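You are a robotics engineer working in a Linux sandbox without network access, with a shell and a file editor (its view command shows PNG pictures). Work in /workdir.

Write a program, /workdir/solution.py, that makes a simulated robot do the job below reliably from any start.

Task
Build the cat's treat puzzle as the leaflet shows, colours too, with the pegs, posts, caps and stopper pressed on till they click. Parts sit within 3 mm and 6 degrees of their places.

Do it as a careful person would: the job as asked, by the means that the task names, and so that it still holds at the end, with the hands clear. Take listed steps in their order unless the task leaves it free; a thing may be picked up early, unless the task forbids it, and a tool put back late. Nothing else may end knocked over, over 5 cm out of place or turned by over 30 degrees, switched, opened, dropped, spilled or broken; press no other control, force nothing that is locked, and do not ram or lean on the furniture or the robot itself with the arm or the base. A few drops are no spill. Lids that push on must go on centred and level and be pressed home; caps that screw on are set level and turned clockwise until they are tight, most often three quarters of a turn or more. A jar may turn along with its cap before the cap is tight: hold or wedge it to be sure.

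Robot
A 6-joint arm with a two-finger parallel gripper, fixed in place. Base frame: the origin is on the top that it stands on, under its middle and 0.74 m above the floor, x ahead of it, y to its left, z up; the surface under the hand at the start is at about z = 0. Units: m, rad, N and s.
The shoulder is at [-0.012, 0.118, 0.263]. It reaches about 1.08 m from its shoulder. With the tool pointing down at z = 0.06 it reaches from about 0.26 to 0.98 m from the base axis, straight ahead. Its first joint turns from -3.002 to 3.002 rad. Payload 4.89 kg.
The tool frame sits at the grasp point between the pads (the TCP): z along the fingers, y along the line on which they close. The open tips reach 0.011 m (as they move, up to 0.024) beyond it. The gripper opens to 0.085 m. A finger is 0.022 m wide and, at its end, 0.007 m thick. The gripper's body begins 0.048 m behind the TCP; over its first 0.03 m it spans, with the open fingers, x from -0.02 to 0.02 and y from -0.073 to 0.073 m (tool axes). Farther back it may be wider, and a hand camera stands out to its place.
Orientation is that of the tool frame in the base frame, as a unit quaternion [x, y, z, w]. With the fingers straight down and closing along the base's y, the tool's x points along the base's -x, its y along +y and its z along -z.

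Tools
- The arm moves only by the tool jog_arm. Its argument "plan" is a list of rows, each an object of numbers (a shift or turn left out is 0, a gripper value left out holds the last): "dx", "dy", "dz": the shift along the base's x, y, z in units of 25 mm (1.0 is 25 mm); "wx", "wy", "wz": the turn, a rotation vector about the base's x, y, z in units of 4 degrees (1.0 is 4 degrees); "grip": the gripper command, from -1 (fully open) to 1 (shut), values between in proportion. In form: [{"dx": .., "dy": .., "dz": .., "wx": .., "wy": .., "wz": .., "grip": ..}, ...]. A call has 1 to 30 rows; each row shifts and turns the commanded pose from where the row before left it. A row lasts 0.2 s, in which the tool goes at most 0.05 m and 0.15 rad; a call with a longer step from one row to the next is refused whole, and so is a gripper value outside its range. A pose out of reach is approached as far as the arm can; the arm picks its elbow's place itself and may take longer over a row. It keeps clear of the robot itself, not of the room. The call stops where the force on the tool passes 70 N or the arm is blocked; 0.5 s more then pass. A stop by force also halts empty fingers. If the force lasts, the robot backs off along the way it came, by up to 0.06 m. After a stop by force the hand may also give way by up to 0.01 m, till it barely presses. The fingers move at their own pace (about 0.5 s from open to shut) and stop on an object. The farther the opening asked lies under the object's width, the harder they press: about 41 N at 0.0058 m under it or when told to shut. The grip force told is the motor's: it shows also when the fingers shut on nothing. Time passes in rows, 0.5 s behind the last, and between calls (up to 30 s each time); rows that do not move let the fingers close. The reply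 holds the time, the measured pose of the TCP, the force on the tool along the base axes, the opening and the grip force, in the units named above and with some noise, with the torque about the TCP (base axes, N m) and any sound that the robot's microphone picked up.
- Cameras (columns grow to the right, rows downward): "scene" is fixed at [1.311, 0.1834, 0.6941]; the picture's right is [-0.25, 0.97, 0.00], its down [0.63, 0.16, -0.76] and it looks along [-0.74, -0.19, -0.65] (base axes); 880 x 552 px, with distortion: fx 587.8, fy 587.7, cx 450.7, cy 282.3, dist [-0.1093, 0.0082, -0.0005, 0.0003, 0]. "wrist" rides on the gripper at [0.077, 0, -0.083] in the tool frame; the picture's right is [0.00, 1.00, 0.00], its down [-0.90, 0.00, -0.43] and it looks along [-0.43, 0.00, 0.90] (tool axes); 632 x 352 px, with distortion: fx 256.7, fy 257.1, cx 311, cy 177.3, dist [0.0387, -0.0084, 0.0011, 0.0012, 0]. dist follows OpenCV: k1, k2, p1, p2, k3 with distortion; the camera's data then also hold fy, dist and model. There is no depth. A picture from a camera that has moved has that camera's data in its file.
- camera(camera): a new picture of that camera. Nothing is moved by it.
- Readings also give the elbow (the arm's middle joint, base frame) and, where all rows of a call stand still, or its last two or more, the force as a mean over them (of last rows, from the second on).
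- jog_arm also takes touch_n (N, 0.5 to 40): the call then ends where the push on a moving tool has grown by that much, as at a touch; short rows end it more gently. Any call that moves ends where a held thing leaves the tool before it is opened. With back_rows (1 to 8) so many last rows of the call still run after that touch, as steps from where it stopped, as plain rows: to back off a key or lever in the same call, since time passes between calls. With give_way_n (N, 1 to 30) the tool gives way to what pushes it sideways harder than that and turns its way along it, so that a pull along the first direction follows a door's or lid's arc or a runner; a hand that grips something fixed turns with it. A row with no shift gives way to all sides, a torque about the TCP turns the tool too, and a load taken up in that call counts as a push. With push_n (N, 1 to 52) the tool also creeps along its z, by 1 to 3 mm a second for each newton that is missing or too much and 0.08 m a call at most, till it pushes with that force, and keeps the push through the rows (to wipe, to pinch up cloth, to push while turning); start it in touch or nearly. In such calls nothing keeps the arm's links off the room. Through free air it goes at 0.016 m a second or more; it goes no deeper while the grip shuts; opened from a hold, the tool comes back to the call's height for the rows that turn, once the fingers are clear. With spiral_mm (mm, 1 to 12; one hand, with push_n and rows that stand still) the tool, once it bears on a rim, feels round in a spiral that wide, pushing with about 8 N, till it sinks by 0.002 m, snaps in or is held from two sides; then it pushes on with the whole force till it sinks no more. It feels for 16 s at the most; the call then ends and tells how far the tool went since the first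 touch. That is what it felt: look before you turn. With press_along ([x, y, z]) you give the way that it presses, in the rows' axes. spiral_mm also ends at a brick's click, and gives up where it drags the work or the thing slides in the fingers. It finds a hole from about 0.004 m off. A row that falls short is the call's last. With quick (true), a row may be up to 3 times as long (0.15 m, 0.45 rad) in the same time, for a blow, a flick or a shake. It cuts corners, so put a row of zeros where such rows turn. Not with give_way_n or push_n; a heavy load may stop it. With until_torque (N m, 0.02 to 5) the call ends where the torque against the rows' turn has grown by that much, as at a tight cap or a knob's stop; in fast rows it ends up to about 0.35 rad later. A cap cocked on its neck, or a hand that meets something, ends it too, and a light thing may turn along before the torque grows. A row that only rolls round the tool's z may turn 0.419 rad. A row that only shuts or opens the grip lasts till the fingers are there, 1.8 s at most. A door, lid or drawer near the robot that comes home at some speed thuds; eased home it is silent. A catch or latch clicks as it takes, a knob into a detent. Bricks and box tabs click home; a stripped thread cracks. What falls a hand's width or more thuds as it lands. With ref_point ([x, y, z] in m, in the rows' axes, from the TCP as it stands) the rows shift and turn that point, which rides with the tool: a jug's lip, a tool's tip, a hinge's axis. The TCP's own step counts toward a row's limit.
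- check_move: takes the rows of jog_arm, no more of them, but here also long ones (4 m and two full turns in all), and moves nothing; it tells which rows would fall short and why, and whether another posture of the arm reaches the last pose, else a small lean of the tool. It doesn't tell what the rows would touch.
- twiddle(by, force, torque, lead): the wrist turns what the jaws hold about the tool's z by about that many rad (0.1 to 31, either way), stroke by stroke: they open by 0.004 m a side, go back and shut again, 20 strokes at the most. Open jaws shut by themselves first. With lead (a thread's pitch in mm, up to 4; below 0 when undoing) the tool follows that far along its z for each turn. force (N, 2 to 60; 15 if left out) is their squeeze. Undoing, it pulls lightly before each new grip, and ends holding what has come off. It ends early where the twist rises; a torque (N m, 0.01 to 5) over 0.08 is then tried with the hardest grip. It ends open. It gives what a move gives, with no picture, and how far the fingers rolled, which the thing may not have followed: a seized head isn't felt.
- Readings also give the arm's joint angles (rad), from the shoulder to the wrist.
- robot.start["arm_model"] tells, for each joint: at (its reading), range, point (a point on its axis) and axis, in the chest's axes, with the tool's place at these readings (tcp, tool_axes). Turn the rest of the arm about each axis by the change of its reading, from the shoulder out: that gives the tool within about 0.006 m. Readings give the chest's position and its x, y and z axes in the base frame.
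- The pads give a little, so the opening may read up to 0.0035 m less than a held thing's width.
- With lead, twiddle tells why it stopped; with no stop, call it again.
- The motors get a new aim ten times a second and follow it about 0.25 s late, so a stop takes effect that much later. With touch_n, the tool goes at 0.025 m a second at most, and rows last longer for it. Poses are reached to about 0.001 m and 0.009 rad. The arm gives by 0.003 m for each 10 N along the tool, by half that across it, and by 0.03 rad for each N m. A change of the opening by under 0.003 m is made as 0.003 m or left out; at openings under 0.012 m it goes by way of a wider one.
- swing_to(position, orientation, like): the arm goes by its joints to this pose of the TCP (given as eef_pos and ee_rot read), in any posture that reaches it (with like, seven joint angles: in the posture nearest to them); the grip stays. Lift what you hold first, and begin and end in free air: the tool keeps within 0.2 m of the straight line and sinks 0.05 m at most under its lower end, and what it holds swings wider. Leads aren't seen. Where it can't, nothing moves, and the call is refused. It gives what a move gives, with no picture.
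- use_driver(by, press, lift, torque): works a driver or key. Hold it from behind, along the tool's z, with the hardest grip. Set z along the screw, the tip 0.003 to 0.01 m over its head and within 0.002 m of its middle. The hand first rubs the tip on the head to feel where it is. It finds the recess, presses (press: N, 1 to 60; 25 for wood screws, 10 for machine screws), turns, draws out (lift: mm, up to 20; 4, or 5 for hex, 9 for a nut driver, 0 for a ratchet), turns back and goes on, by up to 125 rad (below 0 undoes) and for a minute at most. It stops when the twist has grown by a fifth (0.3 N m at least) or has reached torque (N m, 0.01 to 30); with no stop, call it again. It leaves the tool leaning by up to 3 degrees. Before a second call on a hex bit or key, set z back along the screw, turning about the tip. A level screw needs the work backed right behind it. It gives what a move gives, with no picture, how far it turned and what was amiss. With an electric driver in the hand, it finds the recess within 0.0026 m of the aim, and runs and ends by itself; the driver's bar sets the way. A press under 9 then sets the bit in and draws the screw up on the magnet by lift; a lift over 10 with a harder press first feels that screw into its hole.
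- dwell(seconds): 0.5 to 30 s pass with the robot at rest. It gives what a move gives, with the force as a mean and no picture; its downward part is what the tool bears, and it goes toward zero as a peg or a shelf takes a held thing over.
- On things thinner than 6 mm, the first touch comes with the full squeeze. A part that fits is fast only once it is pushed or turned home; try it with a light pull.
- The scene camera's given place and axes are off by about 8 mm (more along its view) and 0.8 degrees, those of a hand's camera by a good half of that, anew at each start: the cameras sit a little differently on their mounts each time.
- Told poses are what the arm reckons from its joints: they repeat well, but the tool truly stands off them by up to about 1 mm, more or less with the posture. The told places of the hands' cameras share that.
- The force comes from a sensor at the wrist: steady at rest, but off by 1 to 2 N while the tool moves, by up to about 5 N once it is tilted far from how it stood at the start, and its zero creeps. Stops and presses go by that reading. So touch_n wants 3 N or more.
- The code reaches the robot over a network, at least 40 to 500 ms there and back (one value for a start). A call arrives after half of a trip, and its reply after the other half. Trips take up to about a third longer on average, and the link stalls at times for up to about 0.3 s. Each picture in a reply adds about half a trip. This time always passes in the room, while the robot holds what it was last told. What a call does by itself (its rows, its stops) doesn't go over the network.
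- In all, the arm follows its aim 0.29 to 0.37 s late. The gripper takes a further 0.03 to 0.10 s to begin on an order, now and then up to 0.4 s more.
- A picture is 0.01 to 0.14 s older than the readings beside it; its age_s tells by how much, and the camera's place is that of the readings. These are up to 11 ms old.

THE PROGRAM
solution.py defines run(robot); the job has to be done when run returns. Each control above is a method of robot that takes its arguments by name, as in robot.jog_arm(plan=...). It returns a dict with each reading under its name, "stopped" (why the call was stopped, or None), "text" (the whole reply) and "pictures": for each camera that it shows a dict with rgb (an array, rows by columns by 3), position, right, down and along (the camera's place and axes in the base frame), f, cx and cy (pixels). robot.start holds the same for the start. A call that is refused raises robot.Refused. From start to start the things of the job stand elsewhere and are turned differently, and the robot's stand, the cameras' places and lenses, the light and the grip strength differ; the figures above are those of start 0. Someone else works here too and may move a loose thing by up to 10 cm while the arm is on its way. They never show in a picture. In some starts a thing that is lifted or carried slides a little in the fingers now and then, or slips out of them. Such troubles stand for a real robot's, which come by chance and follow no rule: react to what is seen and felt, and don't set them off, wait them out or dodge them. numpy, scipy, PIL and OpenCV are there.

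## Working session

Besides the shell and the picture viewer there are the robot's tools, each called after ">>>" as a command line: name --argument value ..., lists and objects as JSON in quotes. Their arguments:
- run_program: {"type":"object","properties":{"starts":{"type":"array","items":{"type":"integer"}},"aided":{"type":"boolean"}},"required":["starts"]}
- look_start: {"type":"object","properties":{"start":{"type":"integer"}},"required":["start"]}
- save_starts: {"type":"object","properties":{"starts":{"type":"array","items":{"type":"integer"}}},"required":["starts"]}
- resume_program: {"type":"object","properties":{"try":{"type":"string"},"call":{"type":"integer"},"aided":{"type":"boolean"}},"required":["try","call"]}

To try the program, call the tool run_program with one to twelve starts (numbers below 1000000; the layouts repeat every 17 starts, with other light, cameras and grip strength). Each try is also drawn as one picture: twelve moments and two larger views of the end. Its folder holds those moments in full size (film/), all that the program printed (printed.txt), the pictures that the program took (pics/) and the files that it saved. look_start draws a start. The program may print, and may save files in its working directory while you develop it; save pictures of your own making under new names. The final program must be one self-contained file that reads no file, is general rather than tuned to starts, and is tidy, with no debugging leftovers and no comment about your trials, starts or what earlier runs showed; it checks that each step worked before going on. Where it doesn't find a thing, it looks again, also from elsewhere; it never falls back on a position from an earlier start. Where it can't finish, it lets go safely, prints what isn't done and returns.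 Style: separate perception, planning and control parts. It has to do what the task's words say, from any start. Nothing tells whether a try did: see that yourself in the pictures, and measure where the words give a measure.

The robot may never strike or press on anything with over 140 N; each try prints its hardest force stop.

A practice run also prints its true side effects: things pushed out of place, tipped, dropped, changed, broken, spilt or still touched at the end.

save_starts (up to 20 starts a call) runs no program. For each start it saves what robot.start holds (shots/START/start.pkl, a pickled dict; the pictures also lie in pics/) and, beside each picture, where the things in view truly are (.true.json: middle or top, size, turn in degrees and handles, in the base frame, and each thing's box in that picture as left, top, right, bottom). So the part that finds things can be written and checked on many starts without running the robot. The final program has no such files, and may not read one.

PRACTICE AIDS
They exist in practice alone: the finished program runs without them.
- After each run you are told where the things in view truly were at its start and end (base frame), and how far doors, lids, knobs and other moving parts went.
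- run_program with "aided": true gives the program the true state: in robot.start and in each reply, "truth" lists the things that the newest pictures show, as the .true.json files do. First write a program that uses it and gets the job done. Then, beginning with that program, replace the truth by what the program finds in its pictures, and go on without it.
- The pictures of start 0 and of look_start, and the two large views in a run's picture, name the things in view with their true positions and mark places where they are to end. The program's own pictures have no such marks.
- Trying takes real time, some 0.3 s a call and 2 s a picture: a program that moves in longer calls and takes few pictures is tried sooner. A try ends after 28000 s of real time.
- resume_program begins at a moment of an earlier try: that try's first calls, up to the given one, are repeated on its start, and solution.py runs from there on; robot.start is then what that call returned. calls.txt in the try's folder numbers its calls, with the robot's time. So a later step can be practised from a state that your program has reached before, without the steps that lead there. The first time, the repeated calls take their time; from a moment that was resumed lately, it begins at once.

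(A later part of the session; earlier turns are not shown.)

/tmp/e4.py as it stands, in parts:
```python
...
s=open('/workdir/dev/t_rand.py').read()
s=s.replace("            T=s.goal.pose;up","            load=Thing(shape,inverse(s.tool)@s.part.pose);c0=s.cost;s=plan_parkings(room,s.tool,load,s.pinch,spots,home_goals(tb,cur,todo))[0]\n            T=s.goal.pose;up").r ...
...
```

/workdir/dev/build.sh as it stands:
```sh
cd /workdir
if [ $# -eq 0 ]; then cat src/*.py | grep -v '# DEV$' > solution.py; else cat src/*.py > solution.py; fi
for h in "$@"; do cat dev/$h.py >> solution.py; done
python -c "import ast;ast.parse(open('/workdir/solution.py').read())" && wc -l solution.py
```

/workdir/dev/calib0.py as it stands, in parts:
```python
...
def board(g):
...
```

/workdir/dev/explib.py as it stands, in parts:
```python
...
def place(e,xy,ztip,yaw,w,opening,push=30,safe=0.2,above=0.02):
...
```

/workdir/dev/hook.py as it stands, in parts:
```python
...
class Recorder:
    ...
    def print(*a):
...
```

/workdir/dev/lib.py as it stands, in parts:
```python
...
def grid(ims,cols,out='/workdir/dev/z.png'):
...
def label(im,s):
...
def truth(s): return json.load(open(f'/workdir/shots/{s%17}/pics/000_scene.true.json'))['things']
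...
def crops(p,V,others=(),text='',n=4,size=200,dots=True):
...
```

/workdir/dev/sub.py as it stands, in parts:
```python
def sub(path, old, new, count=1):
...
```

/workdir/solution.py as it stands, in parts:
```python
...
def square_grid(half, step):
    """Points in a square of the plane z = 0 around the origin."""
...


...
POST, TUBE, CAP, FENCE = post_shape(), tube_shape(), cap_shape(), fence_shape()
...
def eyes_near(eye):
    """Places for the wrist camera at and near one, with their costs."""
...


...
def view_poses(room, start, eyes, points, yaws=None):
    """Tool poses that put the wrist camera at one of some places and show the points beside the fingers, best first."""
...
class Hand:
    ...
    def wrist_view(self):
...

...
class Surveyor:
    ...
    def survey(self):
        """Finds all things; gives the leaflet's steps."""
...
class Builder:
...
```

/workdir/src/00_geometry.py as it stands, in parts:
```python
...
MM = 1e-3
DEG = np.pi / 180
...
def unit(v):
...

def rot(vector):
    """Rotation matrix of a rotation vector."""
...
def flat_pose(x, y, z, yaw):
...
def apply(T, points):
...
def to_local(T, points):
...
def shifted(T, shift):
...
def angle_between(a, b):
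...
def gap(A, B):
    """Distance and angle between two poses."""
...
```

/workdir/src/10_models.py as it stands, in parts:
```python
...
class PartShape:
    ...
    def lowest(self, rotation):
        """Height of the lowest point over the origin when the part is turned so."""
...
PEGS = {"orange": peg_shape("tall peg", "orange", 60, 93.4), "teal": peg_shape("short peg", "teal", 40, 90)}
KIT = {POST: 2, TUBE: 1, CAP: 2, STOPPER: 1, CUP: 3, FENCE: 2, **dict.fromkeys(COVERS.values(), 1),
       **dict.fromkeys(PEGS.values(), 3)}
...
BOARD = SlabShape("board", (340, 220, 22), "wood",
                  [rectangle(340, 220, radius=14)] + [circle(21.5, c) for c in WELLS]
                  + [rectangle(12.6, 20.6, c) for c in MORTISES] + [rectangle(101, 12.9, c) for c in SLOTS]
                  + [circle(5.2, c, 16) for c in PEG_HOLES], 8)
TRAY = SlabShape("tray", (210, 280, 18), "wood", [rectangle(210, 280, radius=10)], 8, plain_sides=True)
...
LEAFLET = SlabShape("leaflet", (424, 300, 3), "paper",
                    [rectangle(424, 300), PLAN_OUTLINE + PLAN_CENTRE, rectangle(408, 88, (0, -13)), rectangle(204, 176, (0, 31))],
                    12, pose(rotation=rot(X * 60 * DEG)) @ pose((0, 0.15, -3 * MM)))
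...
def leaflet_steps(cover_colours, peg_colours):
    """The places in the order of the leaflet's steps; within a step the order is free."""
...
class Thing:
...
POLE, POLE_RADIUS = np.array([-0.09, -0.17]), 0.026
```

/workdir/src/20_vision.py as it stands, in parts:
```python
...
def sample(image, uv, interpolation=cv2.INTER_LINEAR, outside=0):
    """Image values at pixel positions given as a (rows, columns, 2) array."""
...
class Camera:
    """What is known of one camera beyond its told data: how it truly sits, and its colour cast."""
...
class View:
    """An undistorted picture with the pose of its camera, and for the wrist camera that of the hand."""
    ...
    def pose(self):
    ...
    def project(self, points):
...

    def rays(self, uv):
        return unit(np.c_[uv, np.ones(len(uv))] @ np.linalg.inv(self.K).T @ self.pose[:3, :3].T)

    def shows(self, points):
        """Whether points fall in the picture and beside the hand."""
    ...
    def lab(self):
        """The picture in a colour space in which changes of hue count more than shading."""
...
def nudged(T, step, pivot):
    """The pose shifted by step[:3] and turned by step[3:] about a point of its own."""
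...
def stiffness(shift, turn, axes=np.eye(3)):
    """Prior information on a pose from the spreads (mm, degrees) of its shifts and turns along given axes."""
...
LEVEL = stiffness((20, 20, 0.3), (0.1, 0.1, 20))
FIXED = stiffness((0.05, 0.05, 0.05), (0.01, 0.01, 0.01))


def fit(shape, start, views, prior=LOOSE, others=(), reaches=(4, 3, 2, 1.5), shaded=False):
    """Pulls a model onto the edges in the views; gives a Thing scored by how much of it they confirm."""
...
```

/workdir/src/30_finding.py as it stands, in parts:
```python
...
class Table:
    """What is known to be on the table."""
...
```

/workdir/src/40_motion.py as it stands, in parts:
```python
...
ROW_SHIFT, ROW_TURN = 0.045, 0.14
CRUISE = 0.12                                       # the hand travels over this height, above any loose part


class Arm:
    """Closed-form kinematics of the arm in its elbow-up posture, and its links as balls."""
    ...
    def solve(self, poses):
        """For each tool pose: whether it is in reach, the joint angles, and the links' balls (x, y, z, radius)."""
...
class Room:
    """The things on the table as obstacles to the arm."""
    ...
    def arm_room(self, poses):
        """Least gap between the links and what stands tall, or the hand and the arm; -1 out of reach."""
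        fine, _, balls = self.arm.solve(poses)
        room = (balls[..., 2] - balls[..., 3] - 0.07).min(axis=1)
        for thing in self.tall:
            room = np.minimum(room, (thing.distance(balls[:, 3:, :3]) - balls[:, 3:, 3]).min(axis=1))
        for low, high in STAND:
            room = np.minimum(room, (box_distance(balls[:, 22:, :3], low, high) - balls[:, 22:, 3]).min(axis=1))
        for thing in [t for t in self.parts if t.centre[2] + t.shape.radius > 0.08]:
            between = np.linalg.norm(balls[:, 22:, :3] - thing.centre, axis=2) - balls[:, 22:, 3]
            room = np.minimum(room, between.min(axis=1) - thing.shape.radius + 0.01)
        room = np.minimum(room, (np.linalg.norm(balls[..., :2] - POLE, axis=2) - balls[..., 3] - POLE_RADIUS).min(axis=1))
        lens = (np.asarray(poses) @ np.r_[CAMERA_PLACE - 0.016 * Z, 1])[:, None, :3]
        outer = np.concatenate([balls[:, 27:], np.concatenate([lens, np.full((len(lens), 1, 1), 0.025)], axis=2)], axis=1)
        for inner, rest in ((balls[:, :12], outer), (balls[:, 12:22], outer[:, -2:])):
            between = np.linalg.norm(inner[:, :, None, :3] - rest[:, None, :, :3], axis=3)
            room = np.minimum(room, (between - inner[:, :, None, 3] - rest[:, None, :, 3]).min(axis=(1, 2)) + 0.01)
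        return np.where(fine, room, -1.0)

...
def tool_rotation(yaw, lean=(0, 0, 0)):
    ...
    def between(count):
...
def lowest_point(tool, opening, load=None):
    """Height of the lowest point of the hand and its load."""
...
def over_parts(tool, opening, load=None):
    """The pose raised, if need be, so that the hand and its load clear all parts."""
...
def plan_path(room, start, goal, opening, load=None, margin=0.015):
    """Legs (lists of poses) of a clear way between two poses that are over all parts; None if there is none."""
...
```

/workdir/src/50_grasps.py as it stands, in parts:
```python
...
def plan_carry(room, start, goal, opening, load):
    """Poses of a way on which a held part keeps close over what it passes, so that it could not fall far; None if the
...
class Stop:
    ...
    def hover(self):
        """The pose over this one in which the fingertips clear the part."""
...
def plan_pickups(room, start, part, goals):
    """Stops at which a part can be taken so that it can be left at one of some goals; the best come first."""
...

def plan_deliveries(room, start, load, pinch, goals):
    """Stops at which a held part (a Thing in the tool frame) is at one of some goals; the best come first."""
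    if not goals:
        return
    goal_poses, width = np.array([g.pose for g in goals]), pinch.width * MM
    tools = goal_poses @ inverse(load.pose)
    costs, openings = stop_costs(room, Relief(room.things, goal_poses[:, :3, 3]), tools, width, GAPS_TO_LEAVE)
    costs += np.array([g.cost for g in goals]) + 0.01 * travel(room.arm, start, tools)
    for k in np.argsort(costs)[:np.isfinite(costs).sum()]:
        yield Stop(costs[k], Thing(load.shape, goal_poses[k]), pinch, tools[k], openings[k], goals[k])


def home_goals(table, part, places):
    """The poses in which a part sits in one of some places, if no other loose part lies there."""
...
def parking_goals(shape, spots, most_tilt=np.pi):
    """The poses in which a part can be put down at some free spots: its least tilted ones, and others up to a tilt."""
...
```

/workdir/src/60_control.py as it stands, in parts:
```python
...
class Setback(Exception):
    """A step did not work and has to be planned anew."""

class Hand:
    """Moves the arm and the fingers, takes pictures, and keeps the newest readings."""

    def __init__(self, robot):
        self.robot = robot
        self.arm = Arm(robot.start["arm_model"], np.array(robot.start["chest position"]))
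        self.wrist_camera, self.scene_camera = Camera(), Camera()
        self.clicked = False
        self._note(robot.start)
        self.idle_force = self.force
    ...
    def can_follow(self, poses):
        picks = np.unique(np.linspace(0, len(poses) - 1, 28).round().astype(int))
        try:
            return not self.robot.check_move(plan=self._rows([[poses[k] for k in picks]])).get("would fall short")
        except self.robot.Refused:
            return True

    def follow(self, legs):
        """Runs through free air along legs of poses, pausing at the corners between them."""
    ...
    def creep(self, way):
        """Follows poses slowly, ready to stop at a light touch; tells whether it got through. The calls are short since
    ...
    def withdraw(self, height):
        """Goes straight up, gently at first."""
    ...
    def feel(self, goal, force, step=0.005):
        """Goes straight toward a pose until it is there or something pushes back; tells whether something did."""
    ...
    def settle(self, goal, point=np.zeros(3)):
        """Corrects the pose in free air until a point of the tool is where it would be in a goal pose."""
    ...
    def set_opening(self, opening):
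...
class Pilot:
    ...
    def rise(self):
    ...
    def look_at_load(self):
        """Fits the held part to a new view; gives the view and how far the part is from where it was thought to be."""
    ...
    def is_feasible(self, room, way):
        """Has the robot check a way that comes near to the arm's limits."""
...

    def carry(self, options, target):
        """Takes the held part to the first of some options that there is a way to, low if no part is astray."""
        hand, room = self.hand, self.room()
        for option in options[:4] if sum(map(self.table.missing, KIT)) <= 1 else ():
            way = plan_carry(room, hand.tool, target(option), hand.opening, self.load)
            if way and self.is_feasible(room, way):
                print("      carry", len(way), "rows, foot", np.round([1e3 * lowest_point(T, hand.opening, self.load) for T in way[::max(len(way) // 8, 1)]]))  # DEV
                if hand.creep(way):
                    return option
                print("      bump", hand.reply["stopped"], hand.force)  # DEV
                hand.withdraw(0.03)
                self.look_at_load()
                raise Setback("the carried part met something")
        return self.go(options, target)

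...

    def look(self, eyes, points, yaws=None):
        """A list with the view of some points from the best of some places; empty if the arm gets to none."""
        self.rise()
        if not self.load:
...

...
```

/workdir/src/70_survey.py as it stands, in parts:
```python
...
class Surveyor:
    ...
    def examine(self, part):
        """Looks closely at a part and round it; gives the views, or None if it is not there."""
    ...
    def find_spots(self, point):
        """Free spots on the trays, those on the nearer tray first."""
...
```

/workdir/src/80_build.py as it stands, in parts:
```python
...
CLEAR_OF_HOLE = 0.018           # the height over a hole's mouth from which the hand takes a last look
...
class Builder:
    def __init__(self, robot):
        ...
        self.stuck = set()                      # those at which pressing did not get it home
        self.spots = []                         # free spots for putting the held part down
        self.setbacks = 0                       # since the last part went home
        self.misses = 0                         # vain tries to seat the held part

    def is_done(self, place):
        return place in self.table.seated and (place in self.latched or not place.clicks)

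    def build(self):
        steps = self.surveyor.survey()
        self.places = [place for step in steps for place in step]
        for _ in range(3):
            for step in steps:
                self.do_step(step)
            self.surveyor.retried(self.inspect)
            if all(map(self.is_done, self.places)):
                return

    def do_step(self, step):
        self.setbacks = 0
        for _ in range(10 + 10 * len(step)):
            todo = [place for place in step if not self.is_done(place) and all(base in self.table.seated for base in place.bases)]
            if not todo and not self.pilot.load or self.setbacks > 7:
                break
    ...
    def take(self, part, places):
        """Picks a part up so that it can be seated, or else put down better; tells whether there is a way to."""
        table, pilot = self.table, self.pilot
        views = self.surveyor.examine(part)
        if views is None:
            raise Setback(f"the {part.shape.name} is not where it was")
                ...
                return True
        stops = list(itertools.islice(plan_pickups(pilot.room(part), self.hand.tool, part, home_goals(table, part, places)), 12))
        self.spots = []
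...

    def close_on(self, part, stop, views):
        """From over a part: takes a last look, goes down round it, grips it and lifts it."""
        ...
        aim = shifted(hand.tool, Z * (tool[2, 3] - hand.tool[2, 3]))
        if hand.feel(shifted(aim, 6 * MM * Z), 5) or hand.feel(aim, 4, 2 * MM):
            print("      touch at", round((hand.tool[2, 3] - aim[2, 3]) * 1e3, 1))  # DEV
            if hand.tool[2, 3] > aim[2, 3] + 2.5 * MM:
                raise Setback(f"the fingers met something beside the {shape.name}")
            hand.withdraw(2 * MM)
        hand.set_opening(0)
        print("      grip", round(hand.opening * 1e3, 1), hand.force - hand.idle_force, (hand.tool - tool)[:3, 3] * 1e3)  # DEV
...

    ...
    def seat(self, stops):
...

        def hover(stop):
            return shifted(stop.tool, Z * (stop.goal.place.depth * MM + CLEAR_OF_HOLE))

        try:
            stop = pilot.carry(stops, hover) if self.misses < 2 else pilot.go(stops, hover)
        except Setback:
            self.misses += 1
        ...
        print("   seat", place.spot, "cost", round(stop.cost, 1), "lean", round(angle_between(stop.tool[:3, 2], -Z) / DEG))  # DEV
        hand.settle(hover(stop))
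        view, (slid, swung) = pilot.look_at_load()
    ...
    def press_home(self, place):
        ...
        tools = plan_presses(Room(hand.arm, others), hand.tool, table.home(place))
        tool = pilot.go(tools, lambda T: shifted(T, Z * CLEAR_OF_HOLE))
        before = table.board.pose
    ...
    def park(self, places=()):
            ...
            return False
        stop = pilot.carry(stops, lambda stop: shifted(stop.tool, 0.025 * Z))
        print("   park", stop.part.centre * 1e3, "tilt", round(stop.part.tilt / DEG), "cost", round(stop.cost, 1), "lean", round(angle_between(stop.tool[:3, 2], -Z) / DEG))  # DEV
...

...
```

```bash
cd /workdir && cat > /tmp/e.py <<'E'
exec(open('/workdir/dev/sub.py').read())
sub('40_motion.py','''        room = np.minimum(room, (np.linalg.norm(balls[..., :2] - POLE, axis=2) - balls[..., 3] - POLE_RADIUS).min(axis=1))
''','''        beside_pole = np.linalg.norm(balls[..., :2] - POLE, axis=2) - balls[..., 3] - POLE_RADIUS
        room = np.min([room, beside_pole.min(axis=1), beside_pole[:, 12:22].min(axis=1) - FOREARM_MARGIN], axis=0)
''')
sub('40_motion.py','''CRUISE = 0.12                                       # the hand travels over this height, above any loose part
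''','''CRUISE = 0.12                                       # the hand travels over this height, above any loose part
FOREARM_MARGIN = 0.022                              # the robot keeps its forearm this far from its pole
''')
sub('20_vision.py','''    def rays(self, uv):
        return unit(np.c_[uv, np.ones(len(uv))] @ np.linalg.inv(self.K).T @ self.pose[:3, :3].T)

''','')
sub('20_vision.py','''FIXED = stiffness((0.05, 0.05, 0.05), (0.01, 0.01, 0.01))
''','')
sub('50_grasps.py','''def plan_deliveries(''','''def varied(stops, shunned):
    """The stops whose tool poses differ from some that have failed and from those of all earlier stops."""
    earlier = list(shunned)
    for stop in itertools.islice(stops, 300):
        if all(np.greater(gap(stop.tool, T), (0.008, 9 * DEG)).any() for T in earlier):
            earlier.append(stop.tool)
            yield stop


def plan_deliveries(''')
sub('60_control.py','''class Hand:
''','''class NoWay(Setback):
    """The arm has no clear way to any of the poses that it was offered."""


class Hand:
''')
between('60_control.py','    def carry(self, options, target):','    def look(self','''    def carry(self, options, ends):
        """Takes the held part to the first of some options that there is a way to, low if no part is astray."""
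        hand, room = self.hand, self.room()
        for option in options[:4] if sum(map(self.table.missing, KIT)) <= 1 else ():
            goal, onward = ends(option)
            way = plan_carry(room, hand.tool, goal, hand.opening, self.load)
            if way and self.is_feasible(room, way + [onward]):
                print("      carry", len(way), "rows, foot", np.round([1e3 * lowest_point(T, hand.opening, self.load) for T in way[::max(len(way) // 8, 1)]]))  # DEV
                if hand.creep(way):
                    return option
                print("      bump", hand.reply["stopped"], hand.force)  # DEV
                hand.withdraw(0.03)
                self.look_at_load()
                raise Setback("the carried part met something")
        return self.go(options, ends)

    def go(self, options, ends=lambda T: (T, T), opening=None):
        """Goes to the first of some options that there is a clear way to, feeling its way down; gives that option.
        Each option has two ends: the pose to go to, and one under it that the arm has to reach afterward."""
        hand, room = self.hand, self.room()
        self.rise()
        for option in itertools.islice(options, 20):
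            goal, onward = ends(option)
            if opening:
                hand.set_opening(opening(option))
                self.rise()
            above = over_parts(goal, hand.opening, self.load)
            legs = plan_path(room, hand.tool, above, hand.opening, self.load)
            if legs is not None and self.is_feasible(room, [T for leg in legs for T in leg] + [goal, onward]):
                hand.follow(legs)
                if above[2, 3] > goal[2, 3] + MM and hand.feel(goal, 8):
                    raise Setback(f"the way down was stopped ({hand.reply['stopped']})")
                return option
            print("      no way:", legs is not None)  # DEV
        raise NoWay("there is no clear way for the arm")

''')
sub('60_control.py','''        picks = np.unique(np.linspace(0, len(poses) - 1, 28).round().astype(int))
''','''        picks = np.unique(np.r_[np.linspace(0, len(poses) - 1, 26).round(), max(len(poses) - 2, 0)].astype(int))
''')
between('80_build.py','        stops = list(itertools.islice(plan_pickups(pilot.room(part), self.hand.tool, part, home_goals','    def close_on','''        self.spots = []
        if self.take_for(part, home_goals(table, part, places), views):
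            return True
        self.spots = self.surveyor.find_spots(part.centre)
        return self.take_for(part, parking_goals(part.shape, self.spots, part.tilt + 10 * DEG), views)

    def take_for(self, part, goals, views):
        """Picks a part up so that it can be left at one of some goals; tells whether there is a way to."""
        stops = varied(plan_pickups(self.pilot.room(part), self.hand.tool, part, goals), self.vain_grips)
        try:
            stop = self.pilot.go(stops, lambda stop: (stop.hover, stop.tool), lambda stop: stop.opening)
        except NoWay:
            return False
        print("   pick w", stop.pinch.width, "open", round(stop.opening * 1e3), "cost", round(stop.cost, 1), "lean", round(angle_between(stop.tool[:3, 2], -Z) / DEG), "to", stop.goal.place and stop.goal.place.spot)  # DEV
        try:
            self.close_on(part, stop, views)
        except Setback:
            self.vain_grips.append(stop.tool)
            raise
        return True

''')
sub('80_build.py','''        table, pilot = self.table, self.pilot
        views = self.surveyor.examine(part)
''','''        table, views = self.table, self.surveyor.examine(part)
''')
sub('80_build.py','''        self.setbacks = 0                       # since the last part went home
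''','''        self.vain_grips = []                    # the tool poses in which taking a part has failed
        self.setbacks = 0                       # since the last part went home
''')
sub('80_build.py','''        self.setbacks = 0
        for _ in range(10 + 10''','''        self.setbacks, self.vain_grips = 0, []
        for _ in range(10 + 10''')
sub('80_build.py','''        if hand.feel(shifted(aim, 6 * MM * Z), 5) or hand.feel(aim, 4, 2 * MM):
            print("      touch at", round((hand.tool[2, 3] - aim[2, 3]) * 1e3, 1))  # DEV
            if hand.tool[2, 3] > aim[2, 3] + 2.5 * MM:
                raise Setback(f"the fingers met something beside the {shape.name}")
            hand.withdraw(2 * MM)
''','''        touched = hand.feel(shifted(aim, 6 * MM * Z), 5) or hand.feel(aim, 4, 2 * MM)
        if touched: print("      touch at", round((hand.tool[2, 3] - aim[2, 3]) * 1e3, 1))  # DEV
        if hand.tool[2, 3] > aim[2, 3] + 2.5 * MM:
            raise Setback(f"the fingers did not get down round the {shape.name}")
        if touched:
            hand.withdraw(2 * MM)
''')
sub('80_build.py','''        def hover(stop):
            return shifted(stop.tool, Z * (stop.goal.place.depth * MM + CLEAR_OF_HOLE))

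        try:
            stop = pilot.carry(stops, hover) if self.misses < 2 else pilot.go(stops, hover)
''','''        def ends(stop):
            return shifted(stop.tool, Z * (stop.goal.place.depth * MM + CLEAR_OF_HOLE)), stop.tool

        try:
            stop = pilot.carry(stops, ends) if self.misses < 2 else pilot.go(stops, ends)
''')
sub('80_build.py','hand.settle(hover(stop))','hand.settle(ends(stop)[0])')
sub('80_build.py','tool = pilot.go(tools, lambda T: shifted(T, Z * CLEAR_OF_HOLE))','tool = pilot.go(tools, lambda T: (shifted(T, Z * CLEAR_OF_HOLE), T))')
sub('80_build.py','stop = pilot.carry(stops, lambda stop: shifted(stop.tool, 0.025 * Z))','stop = pilot.carry(stops, lambda stop: (shifted(stop.tool, 0.025 * Z), stop.tool))')
E
python /tmp/e.py && ls runs/017_start3 runs/016_start0 runs/016_start1 && cat > /tmp/t3.py <<'E'
exec(open('/workdir/dev/t_cap.py').read().split("def cases")[0])
r0=pickle.load(open('shots/3/start.pkl','rb'));arm=Arm(r0['arm_model'],np.array(r0['chest position']))
for t in truth(3):
    if t['name'] in ('short peg',) or 'board' in t['name'] or 'tray' in t['name'] or 'leaf' in t['name']: print({k:v for k,v in t.items() if k not in('box',)})
E
OMP_NUM_THREADS=1 python /tmp/t3.py; head -9 runs/017_start3/trace.txt | cut -c1-150
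```

```text
runs/016_start0:
calls.txt
film.png
loads.pkl
printed.txt
solution.py
states.pkl
trace.txt

runs/016_start1:
calls.txt
film.png
loads.pkl
printed.txt
solution.py
states.pkl
trace.txt

runs/017_start3:
calls.txt
film.png
printed.txt
solution.py
trace.txt
{'name': 'cat puzzle board', 'centre': [0.492, -0.448, 0.011], 'size': [0.34, 0.22, 0.022], 'yaw': 1.0, 'tilt': 0, 'foot_top_z': [0.0, 0.022]}
{'name': 'short peg', 'centre': [0.112, -0.533, 0.026], 'size': [0.018, 0.018, 0.04], 'yaw': 0.0, 'tilt': 0, 'foot_top_z': [0.006, 0.046]}
{'name': 'short peg', 'centre': [0.09, -0.318, 0.009], 'size': [0.018, 0.018, 0.04], 'yaw': -115.0, 'tilt': 90, 'foot_top_z': [-0.002, 0.02]}
{'name': 'short peg', 'centre': [0.232, -0.587, 0.026], 'size': [0.018, 0.018, 0.04], 'yaw': 0.0, 'tilt': 0, 'foot_top_z': [0.006, 0.046]}
[4]    board 0.9 [ 488.78 -446.97    2.67] 0.34234962775331795
[10]    calibrated 0.93 [ 492.53 -447.58    0.02] [0.91 0.2  2.46] [0.9  0.92 0.91 0.91]
[13]    leaflet 0.65 0.52 [ 443.41 -308.9     0.39] 1.9831171644955414
[20]    calibrated 0.92 [ 492.45 -447.63    0.25] [ 0.45 -0.11  1.46] [0.88 0.91 0.91 0.9  0.85 0.89 0.91]
[22]    plan (['red', 'yellow', 'blue'], ['orange', 'teal', 'orange', 'teal', 'orange', 'teal'])
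[30]    tray 0.9 0.83 [300.53 -46.27  -0.92] 4
[40]    tray 0.86 0.79 [-321.1   -22.42    0.51] 4
[40]    parts [('tall peg', 0.74, 93), ('short peg', 0.73, 90), ('tall peg', 0.46, 7)] missing ['red cover']
[45]       track tray 0.77 117 [-0.09  0.23 -0.01] 0.06
```

```bash
cd /workdir && cat > /tmp/t3.py <<'E'
exec(open('/workdir/dev/t_cap.py').read().split("def cases")[0])
r0=pickle.load(open('shots/3/start.pkl','rb'));arm=Arm(r0['arm_model'],np.array(r0['chest position']))
tb=Table();tb.board=Thing(BOARD,flat_pose(.4925,-.4476,0,1*DEG));tb.leaflet=Thing(LEAFLET,flat_pose(.4434,-.3089,0,2*DEG))
tb.trays=[Thing(TRAY,tb.board.pose@flat_pose(x,y,0,0)) for x,y in ((.3005,-.046),(-.321,-.0224))]
steps=leaflet_steps(['red','yellow','blue'],['orange','teal','orange','teal','orange','teal']);P=[p for s in steps for p in s]
tb.seated=[p for p in P if p.shape not in PEGS.values()];todo=steps[-1]
sh=PEGS['teal'];room=Room(arm,tb.parts+tb.slabs);start=pose((.2,-.45,.25),tool_rotation(-np.pi/2))
spots=[apply(tb.trays[1].pose,(x,y,.018)) for x,y in ((0,0),(.05,-.06),(.05,.06))]
for yaw in (-115,65,-25,155):
    R=rot(Z*yaw*DEG)@rot(Y*np.pi/2);part=Thing(sh,pose(np.array([.0895,-.3173,0])-R@sh.centre*(1,1,0)-Z*sh.lowest(R),R))
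    for nm,goals in (('home',home_goals(tb,part,todo)),('park',parking_goals(sh,spots,100*DEG))):
        t0=time.time();S=list(itertools.islice(varied(plan_pickups(room,start,part,goals),[]),8))
        print(yaw,nm,'%.0fs'%(time.time()-t0),[('%.1f'%s.cost,s.pinch.width,round(angle_between(s.tool[:3,2],-Z)/DEG),'%.2f'%arm.solve([s.tool])[1][0,0],'%.3f'%room.arm_room([s.tool])[0]) for s in S])
E
OMP_NUM_THREADS=1 python /tmp/t3.py
```

```text
-115 home 2s []
-115 park 0s [('12.5', 18, 15, '-1.69', '0.019'), ('12.6', 18, 15, '-1.69', '0.019'), ('14.7', 18, 18, '-1.73', '0.026')]
65 home 0s []
65 park 1s [('9.9', 18, 15, '-1.69', '0.019'), ('10.0', 18, 15, '-1.69', '0.019'), ('12.1', 18, 15, '-1.68', '0.020'), ('12.2', 18, 15, '-1.68', '0.020')]
-25 home 0s []
-25 park 0s []
155 home 0s []
155 park 0s []
```

```bash
cd /workdir && grep -H "take cap tilt [1-9]" runs/01[4567]_*/trace.txt | sed 's/runs.//; s/.trace.txt//' | awk '{print $1,$5}' | tr '\n' ';'; cat > dev/x3.py <<'E'

import pickle
def run(robot):
    b = Builder(robot); b.surveyor.survey()
    table, hand, pilot = b.table, b.hand, b.pilot
    out = []
    for part in [t for t in table.loose if t.shape is CAP and 45 * DEG < t.tilt < 135 * DEG]:
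        V0 = b.surveyor.examine(part)
        views = [('ex', v) for v in V0]
        for floor, out_, up in ((0.12, 0.2, 0.21), (0.07, 0.16, 0.16), (0.07, 0.11, 0.16), (0.045, 0.12, 0.135)):
            for side in (1, -1):
                eye = part.centre * (1, 1, 0) + side * unit(part.pose[:3, 2] * (1, 1, 0)) * out_ + up * Z
                global CRUISE
                CRUISE = floor
                P = list(itertools.islice(view_poses(pilot.room(), hand.tool, eyes_near(eye), square_grid(0.02, 0.02) + part.centre), 15))
                CRUISE = 0.12
                try:
                    pilot.go(P)
                    views.append(((floor, out_, side), hand.wrist_view()))
                except Setback as s:
                    print(s)
        for _, v in views: v.cache.clear()
        out.append((part.pose, [(tag, dict(K=v.K, rgb=v.rgb, told=v.told, tool=v.tool, opening=v.opening, framed=v.framed)) for tag, v in views]))
    pilot.rise()
    pickle.dump((out, hand.wrist_camera.mount, hand.wrist_camera.gains), open('caps.pkl', 'wb'))
    print(len(out))
E
sh dev/build.sh x3; sed -i '/# DEV$/d' solution.py
```

```text
015_start4:[173] 1;016_start1:[135] 1;016_start1:[165] 1;016_start10:[126] 5;016_start15:[135] 90;016_start15:[213] 180;016_start15:[240] 129;016_start15:[273] 180;016_start15:[302] 180;016_start15:[328] 176;016_start15:[357] 180;016_start15:[384] 180;016_start15:[412] 180;016_start15:[440] 180;016_start15:[469] 180;016_start15:[495] 180;016_start15:[523] 180;016_start15:[553] 180;016_start15:[1195] 180;016_start15:[1223] 180;016_start15:[1251] 180;016_start15:[1278] 180;016_start15:[1305] 180;016_start15:[1332] 180;016_start15:[1360] 180;016_start15:[1386] 180;016_start15:[1413] 180;016_start15:[1442] 180;016_start15:[1472] 180;016_start15:[1500]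 180;016_start15:[1527] 180;016_start15:[1556] 180;016_start15:[1583] 180;016_start15:[1737] 180;016_start15:[1765] 180;016_start15:[1795] 180;016_start15:[1822] 177;016_start15:[1849] 180;016_start15:[1876] 180;016_start15:[1906] 180;016_start15:[1935] 180;016_start15:[1962] 180;016_start15:[1989] 180;016_start15:[2016] 180;016_start15:[2044] 180;016_start15:[2071] 180;016_start15:[2098] 180;016_start15:[2126] 180;016_start16:[183] 6;016_start2:[139] 78;016_start2:[194] 32;016_start2:[208] 24;016_start7:[153] 7;017_start15:[144] 180;017_start15:[178] 90;017_start9:[142] 90;017_start9:[240] 180;017_start9:[272] 90;017_start9:[350] 180;017_start9:[389] 90;2704 solution.py
```

>>> run_program --starts '[9,26,43,60,77,94]' --aided true

```text
start 9: the program ran to its end; ended at 147 s after 73 calls; force stops 0; side effects: none; picture: runs/019_start9/film.png
truly, at the start (base frame, m): cat puzzle board middle [0.482, -0.387, 0.011], turned 0.0 degrees; treat cup middle [0.081, -0.491, 0.035], turned 133.0 degrees; red cup cover middle [0.164, -0.229, 0.013], turned -5.0 degrees; treat cup middle [0.171, -0.406, 0.035], turned 2.0 degrees; yellow cup cover middle [0.23, -0.309, 0.031], turned 54.0 degrees; treat cup middle [0.244, -0.403, 0.035], turned 2.0 degrees; blue cup cover middle [0.102, -0.309, 0.031], turned 124.0 degrees; wavy fence middle [0.783, -0.553, 0.026], turned -2.0 degrees; wavy fence middle [0.784, -0.503, 0.026], turned -2.0 degrees; treat tube middle [0.855, -0.438, 0.05], turned 97.0 degrees; tall peg middle [0.24, -0.579, 0.008], turned -114.0 degrees; short peg middle [0.133, -0.578, 0.009], turned 168.0 degrees; tall peg middle [0.174, -0.479, 0.036], turned 2.0 degrees; short peg middle [0.176, -0.533, 0.026], turned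 2.0 degrees; tall peg middle [0.234, -0.477, 0.036], turned 2.0 degrees; short peg middle [0.236, -0.531, 0.026], turned 2.0 degrees
truly, at the end (base frame, m): cat puzzle board middle [0.482, -0.387, 0.011], turned 0.0 degrees; treat cup middle [0.081, -0.491, 0.035], turned 133.0 degrees; red cup cover middle [0.164, -0.229, 0.013], turned -5.0 degrees; treat cup middle [0.171, -0.406, 0.035], turned 2.0 degrees; yellow cup cover middle [0.23, -0.309, 0.031], turned 54.0 degrees; treat cup middle [0.244, -0.403, 0.035], turned 2.0 degrees; blue cup cover middle [0.102, -0.309, 0.031], turned 124.0 degrees; wavy fence middle [0.783, -0.553, 0.026], turned -2.0 degrees; wavy fence middle [0.784, -0.503, 0.026], turned -2.0 degrees; treat tube middle [0.855, -0.438, 0.05], turned 97.0 degrees; tall peg middle [0.24, -0.579, 0.008], turned -114.0 degrees; short peg middle [0.133, -0.578, 0.009], turned 168.0 degrees; tall peg middle [0.174, -0.479, 0.036], turned 2.0 degrees; short peg middle [0.176, -0.533, 0.026], turned 2.0 degrees; tall peg middle [0.234, -0.477, 0.036], turned 2.0 degrees; short peg middle [0.236, -0.531, 0.026], turned 2.0 degrees
1

start 26: the program ran to its end; ended at 140 s after 74 calls; force stops 0; side effects: none; picture: runs/019_start26/film.png
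truly, at the start (base frame, m): cat puzzle board middle [0.482, -0.387, 0.011], turned 0.0 degrees; treat cup middle [0.081, -0.491, 0.035], turned 133.0 degrees; red cup cover middle [0.164, -0.229, 0.013], turned -5.0 degrees; treat cup middle [0.171, -0.406, 0.035], turned 2.0 degrees; yellow cup cover middle [0.23, -0.309, 0.031], turned 54.0 degrees; treat cup middle [0.244, -0.403, 0.035], turned 2.0 degrees; blue cup cover middle [0.102, -0.309, 0.031], turned 124.0 degrees; wavy fence middle [0.783, -0.553, 0.026], turned -2.0 degrees; wavy fence middle [0.784, -0.503, 0.026], turned -2.0 degrees; treat tube middle [0.855, -0.438, 0.05], turned 97.0 degrees; tall peg middle [0.24, -0.579, 0.008], turned -114.0 degrees; short peg middle [0.133, -0.578, 0.009], turned 168.0 degrees; tall peg middle [0.174, -0.479, 0.036], turned 2.0 degrees; short peg middle [0.176, -0.533, 0.026], turned 2.0 degrees; tall peg middle [0.234, -0.477, 0.036], turned 2.0 degrees; short peg middle [0.236, -0.531, 0.026], turned 2.0 degrees
truly, at the end (base frame, m): cat puzzle board middle [0.482, -0.387, 0.011], turned 0.0 degrees; treat cup middle [0.081, -0.491, 0.035], turned 133.0 degrees; red cup cover middle [0.164, -0.229, 0.013], turned -5.0 degrees; treat cup middle [0.171, -0.406, 0.035], turned 2.0 degrees; yellow cup cover middle [0.23, -0.309, 0.031], turned 54.0 degrees; treat cup middle [0.244, -0.403, 0.035], turned 2.0 degrees; blue cup cover middle [0.102, -0.309, 0.031], turned 124.0 degrees; wavy fence middle [0.783, -0.553, 0.026], turned -2.0 degrees; wavy fence middle [0.784, -0.503, 0.026], turned -2.0 degrees; treat tube middle [0.855, -0.438, 0.05], turned 97.0 degrees; tall peg middle [0.24, -0.579, 0.008], turned -114.0 degrees; short peg middle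 [0.133, -0.578, 0.009], turned 168.0 degrees; tall peg middle [0.174, -0.479, 0.036], turned 2.0 degrees; short peg middle [0.176, -0.533, 0.026], turned 2.0 degrees; tall peg middle [0.234, -0.477, 0.036], turned 2.0 degrees; short peg middle [0.236, -0.531, 0.026], turned 2.0 degrees
1

start 43: the program ran to its end; ended at 137 s after 74 calls; force stops 0; side effects: none; picture: runs/019_start43/film.png
truly, at the start (base frame, m): cat puzzle board middle [0.481, -0.387, 0.011], turned 0.0 degrees; treat cup middle [0.081, -0.491, 0.035], turned 133.0 degrees; red cup cover middle [0.164, -0.229, 0.013], turned -5.0 degrees; treat cup middle [0.171, -0.406, 0.035], turned 2.0 degrees; yellow cup cover middle [0.229, -0.309, 0.031], turned 54.0 degrees; treat cup middle [0.244, -0.403, 0.035], turned 2.0 degrees; blue cup cover middle [0.102, -0.309, 0.031], turned 124.0 degrees; wavy fence middle [0.782, -0.554, 0.026], turned -2.0 degrees; wavy fence middle [0.784, -0.504, 0.026], turned -2.0 degrees; treat tube middle [0.854, -0.438, 0.05], turned 97.0 degrees; tall peg middle [0.24, -0.579, 0.008], turned -114.0 degrees; short peg middle [0.133, -0.578, 0.009], turned 168.0 degrees; tall peg middle [0.173, -0.479, 0.036], turned 2.0 degrees; short peg middle [0.175, -0.533, 0.026], turned 2.0 degrees; tall peg middle [0.233, -0.477, 0.036], turned 2.0 degrees; short peg middle [0.235, -0.531, 0.026], turned 2.0 degrees
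truly, at the end (base frame, m): cat puzzle board middle [0.481, -0.387, 0.011], turned 0.0 degrees; treat cup middle [0.081, -0.491, 0.035], turned 133.0 degrees; red cup cover middle [0.164, -0.229, 0.013], turned -5.0 degrees; yellow cup cover middle [0.229, -0.309, 0.031], turned 54.0 degrees; blue cup cover middle [0.102, -0.309, 0.031], turned 124.0 degrees; wavy fence middle [0.782, -0.554, 0.026], turned -2.0 degrees; wavy fence middle [0.784, -0.504, 0.026], turned -2.0 degrees; treat tube middle [0.854, -0.438, 0.05], turned 97.0 degrees; tall peg middle [0.24, -0.579, 0.008], turned -114.0 degrees; short peg middle [0.133, -0.578, 0.009], turned 168.0 degrees; tall peg middle [0.173, -0.479, 0.036], turned 2.0 degrees; short peg middle [0.175, -0.533, 0.026], turned 2.0 degrees; tall peg middle [0.233, -0.477, 0.036], turned 2.0 degrees; short peg middle [0.235, -0.531, 0.026], turned 2.0 degrees; forked post middle [0.716, -0.444, 0.049], turned -2.0 degrees; forked post middle [0.771, -0.446, 0.049], turned -2.0 degrees
1

start 60: the program ran to its end; ended at 165 s after 74 calls; force stops 0; side effects: none; picture: runs/019_start60/film.png
truly, at the start (base frame, m): cat puzzle board middle [0.482, -0.387, 0.011], turned 0.0 degrees; treat cup middle [0.081, -0.491, 0.035], turned 133.0 degrees; red cup cover middle [0.164, -0.229, 0.013], turned -5.0 degrees; treat cup middle [0.171, -0.406, 0.035], turned 2.0 degrees; yellow cup cover middle [0.23, -0.309, 0.031], turned 54.0 degrees; treat cup middle [0.244, -0.403, 0.035], turned 2.0 degrees; blue cup cover middle [0.102, -0.309, 0.031], turned 124.0 degrees; wavy fence middle [0.783, -0.553, 0.026], turned -2.0 degrees; wavy fence middle [0.784, -0.503, 0.026], turned -2.0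 degrees; treat tube middle [0.855, -0.438, 0.05], turned 97.0 degrees; tall peg middle [0.24, -0.579, 0.008], turned -114.0 degrees; short peg middle [0.133, -0.578, 0.009], turned 168.0 degrees; tall peg middle [0.174, -0.479, 0.036], turned 2.0 degrees; short peg middle [0.176, -0.533, 0.026], turned 2.0 degrees; tall peg middle [0.234, -0.477, 0.036], turned 2.0 degrees; short peg middle [0.236, -0.531, 0.026], turned 2.0 degrees
truly, at the end (base frame, m): cat puzzle board middle [0.482, -0.387, 0.011], turned 0.0 degrees; treat cup middle [0.081, -0.491, 0.035], turned 133.0 degrees; red cup cover middle [0.164, -0.229, 0.013], turned -5.0 degrees; treat cup middle [0.171, -0.406, 0.035], turned 2.0 degrees; yellow cup cover middle [0.23, -0.309, 0.031], turned 54.0 degrees; treat cup middle [0.244, -0.403, 0.035], turned 2.0 degrees; blue cup cover middle [0.102, -0.309, 0.031], turned 124.0 degrees; wavy fence middle [0.783, -0.553, 0.026], turned -2.0 degrees; wavy fence middle [0.784, -0.503, 0.026], turned -2.0 degrees; treat tube middle [0.855, -0.438, 0.05], turned 97.0 degrees; tall peg middle [0.24, -0.579, 0.008], turned -114.0 degrees; short peg middle [0.133, -0.578, 0.009], turned 168.0 degrees; tall peg middle [0.174, -0.479, 0.036], turned 2.0 degrees; short peg middle [0.176, -0.533, 0.026], turned 2.0 degrees; tall peg middle [0.234, -0.477, 0.036], turned 2.0 degrees; short peg middle [0.236, -0.531, 0.026], turned 2.0 degrees
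1

start 77: the program ran to its end; ended at 141 s after 74 calls; force stops 0; side effects: none; picture: runs/019_start77/film.png
truly, at the start (base frame, m): cat puzzle board middle [0.482, -0.387, 0.011], turned 0.0 degrees; treat cup middle [0.081, -0.491, 0.035], turned 133.0 degrees; red cup cover middle [0.164, -0.229, 0.013], turned -5.0 degrees; treat cup middle [0.171, -0.406, 0.035], turned 2.0 degrees; yellow cup cover middle [0.23, -0.309, 0.031], turned 54.0 degrees; treat cup middle [0.244, -0.403, 0.035], turned 2.0 degrees; blue cup cover middle [0.102, -0.309, 0.031], turned 124.0 degrees; wavy fence middle [0.783, -0.553, 0.026], turned -2.0 degrees; wavy fence middle [0.784, -0.503, 0.026], turned -2.0 degrees; treat tube middle [0.855, -0.438, 0.05], turned 97.0 degrees; tall peg middle [0.24, -0.579, 0.008], turned -114.0 degrees; short peg middle [0.133, -0.578, 0.009], turned 168.0 degrees; tall peg middle [0.174, -0.479, 0.036], turned 2.0 degrees; short peg middle [0.176, -0.533, 0.026], turned 2.0 degrees; tall peg middle [0.234, -0.477, 0.036], turned 2.0 degrees; short peg middle [0.236, -0.531, 0.026], turned 2.0 degrees
truly, at the end (base frame, m): cat puzzle board middle [0.482, -0.387, 0.011], turned 0.0 degrees; treat cup middle [0.081, -0.491, 0.035], turned 133.0 degrees; red cup cover middle [0.164, -0.229, 0.013], turned -5.0 degrees; treat cup middle [0.171, -0.406, 0.035], turned 2.0 degrees; yellow cup cover middle [0.23, -0.309, 0.031], turned 54.0 degrees; treat cup middle [0.244, -0.403, 0.035], turned 2.0 degrees; blue cup cover middle [0.102, -0.309, 0.031], turned 124.0 degrees; wavy fence middle [0.783, -0.553, 0.026], turned -2.0 degrees; wavy fence middle [0.784, -0.503, 0.026], turned -2.0 degrees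; treat tube middle [0.855, -0.438, 0.05], turned 97.0 degrees; tall peg middle [0.24, -0.579, 0.008], turned -114.0 degrees; short peg middle [0.133, -0.578, 0.009], turned 168.0 degrees; tall peg middle [0.174, -0.479, 0.036], turned 2.0 degrees; short peg middle [0.176, -0.533, 0.026], turned 2.0 degrees; tall peg middle [0.234, -0.477, 0.036], turned 2.0 degrees; short peg middle [0.236, -0.531, 0.026], turned 2.0 degrees
1

start 94: the program ran to its end; ended at 131 s after 74 calls; force stops 0; side effects: none; picture: runs/019_start94/film.png
truly, at the start (base frame, m): cat puzzle board middle [0.482, -0.387, 0.011], turned 0.0 degrees; treat cup middle [0.081, -0.491, 0.035], turned 133.0 degrees; red cup cover middle [0.164, -0.229, 0.013], turned -5.0 degrees; treat cup middle [0.171, -0.406, 0.035], turned 2.0 degrees; yellow cup cover middle [0.23, -0.309, 0.031], turned 54.0 degrees; treat cup middle [0.244, -0.403, 0.035], turned 2.0 degrees; blue cup cover middle [0.102, -0.309, 0.031], turned 124.0 degrees; wavy fence middle [0.783, -0.553, 0.026], turned -2.0 degrees; wavy fence middle [0.784, -0.503, 0.026], turned -2.0 degrees; treat tube middle [0.855, -0.438, 0.05], turned 97.0 degrees; tall peg middle [0.24, -0.579, 0.008], turned -114.0 degrees; short peg middle [0.133, -0.578, 0.009], turned 168.0 degrees; tall peg middle [0.174, -0.479, 0.036], turned 2.0 degrees; short peg middle [0.176, -0.533, 0.026], turned 2.0 degrees; tall peg middle [0.234, -0.477, 0.036], turned 2.0 degrees; short peg middle [0.236, -0.531, 0.026], turned 2.0 degrees
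truly, at the end (base frame, m): cat puzzle board middle [0.482, -0.387, 0.011], turned 0.0 degrees; treat cup middle [0.081, -0.491, 0.035], turned 133.0 degrees; red cup cover middle [0.164, -0.229, 0.013], turned -5.0 degrees; treat cup middle [0.171, -0.406, 0.035], turned 2.0 degrees; yellow cup cover middle [0.23, -0.309, 0.031], turned 54.0 degrees; treat cup middle [0.244, -0.403, 0.035], turned 2.0 degrees; blue cup cover middle [0.102, -0.309, 0.031], turned 124.0 degrees; wavy fence middle [0.783, -0.553, 0.026], turned -2.0 degrees; wavy fence middle [0.784, -0.503, 0.026], turned -2.0 degrees; treat tube middle [0.855, -0.438, 0.05], turned 97.0 degrees; tall peg middle [0.24, -0.579, 0.008], turned -114.0 degrees; short peg middle [0.133, -0.578, 0.009], turned 168.0 degrees; tall peg middle [0.174, -0.479, 0.036], turned 2.0 degrees; short peg middle [0.176, -0.533, 0.026], turned 2.0 degrees; tall peg middle [0.234, -0.477, 0.036], turned 2.0 degrees; short peg middle [0.236, -0.531, 0.026], turned 2.0 degrees
1
```

```bash
cd /workdir && cat > dev/t_cap4.py <<'E'
exec(open('/workdir/dev/lib.py').read())
def capsets():
    out=[]
    for r in sorted(glob.glob('runs/019_*')):
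        S,mount,gains=pickle.load(open(r+'/caps.pkl','rb'));cam=Camera();cam.mount,cam.gains,cam.calibrated=mount,gains,True
        for T,vs in S:
            V=[]
            for tag,d in vs:
                v=View.__new__(View);v.__dict__.update(d);v.camera=cam;v.height,v.width=v.rgb.shape[:2];v.cache={};v.explained=np.zeros((2,v.height,v.width),np.uint8);v.tag=tag;V.append(v)
            out.append((r[-2:],Thing(CAP,T),V))
    return out
if 't_cap4' in sys.argv[0]:
    ims=[]
    for r,p,V in capsets():
        for v in V[1:]:
            im=crops(p,[v],text='',n=1,size=130,dots=False)[0];im=(255*(im/255.)**0.6).astype(np.uint8)
            e=to_local(p.pose,v.eye);ims.append(label(im,'%s %s %d'%(r,'P' if e[2]<0 else 'T',np.arcsin(unit(v.eye-p.centre)[2])/DEG)))
    grid(ims,10)
E
OMP_NUM_THREADS=1 python dev/t_cap4.py
```

```text
(no output)
```

View /workdir/dev/z.png

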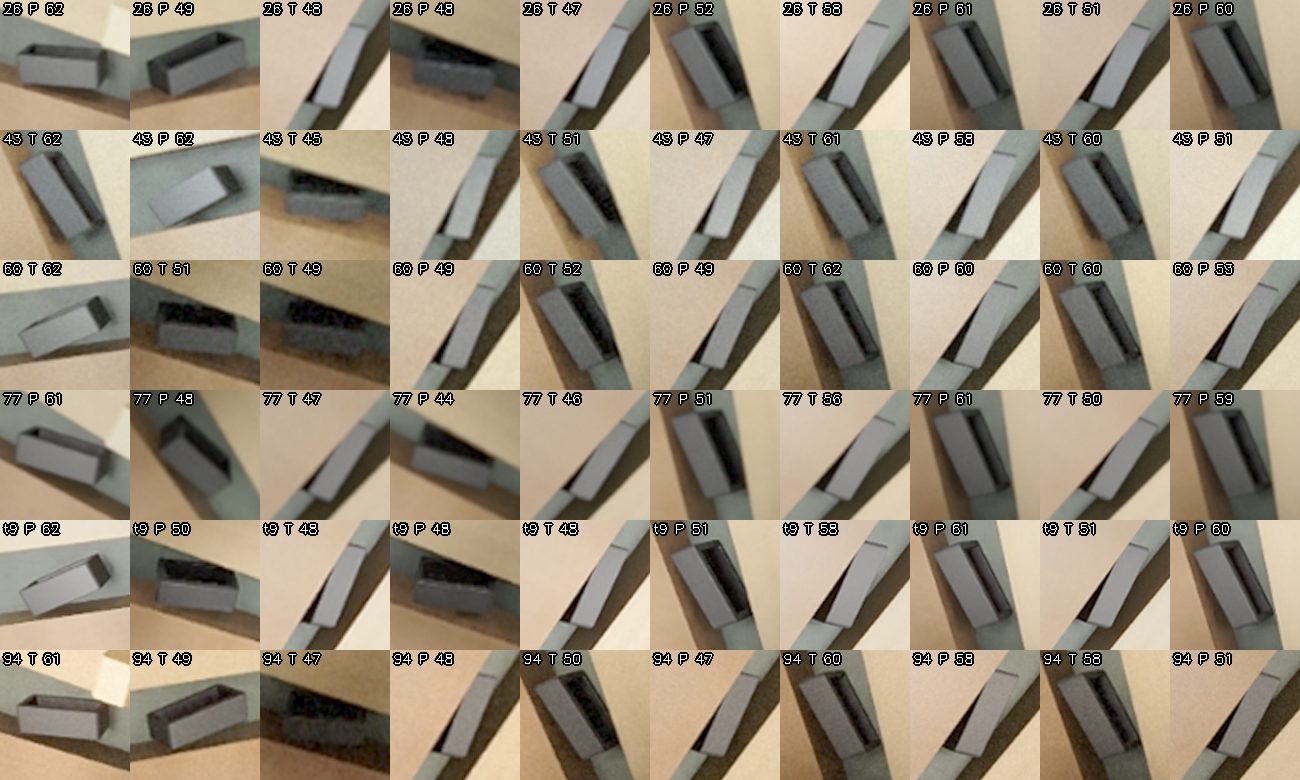

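```bash
cd /workdir && cat > /tmp/t4.py <<'E'
exec(open('/workdir/dev/t_cap4.py').read().split("if 't_cap4'")[0])
ims=[]
for r,p,V in capsets():
    T=p.pose
    if r in('43','60','94'): T=nudged(T,np.r_[0,0,0,T[:3,0]*np.pi],CAP.centre)
    p=fit(CAP,T,V[:3]+V[7:],stiffness((10, 10, 0.15), (0.05, 0.05, 20)),(),(3,2,1.5));T=p.pose
    up=np.sign(T[2,0])
    for v in V[1:]:
        z=0 if to_local(T,v.eye)[2]<0 else 12.6
        g=np.stack(np.meshgrid(np.arange(-21,21.1,1/3),-up*np.arange(-12,12.1,1/3)),-1)
        P=np.dstack([g[...,1],g[...,0],np.full(g.shape[:2],z)])*MM
        im=sample(v.lab[...,0],v.project(apply(T,P)),cv2.INTER_CUBIC)
        im=np.clip(im*5,0,255).astype(np.uint8);im=np.dstack([im]*3)
        ims.append(label(np.pad(im,((14,2),(0,2),(0,0))),'%s %s %.0f'%(r,'P' if z==0 else 'T',np.linalg.norm(v.eye-p.centre)*1e3)))
grid(ims,10)
E
OMP_NUM_THREADS=1 python /tmp/t4.py
```

```text
(no output)
```

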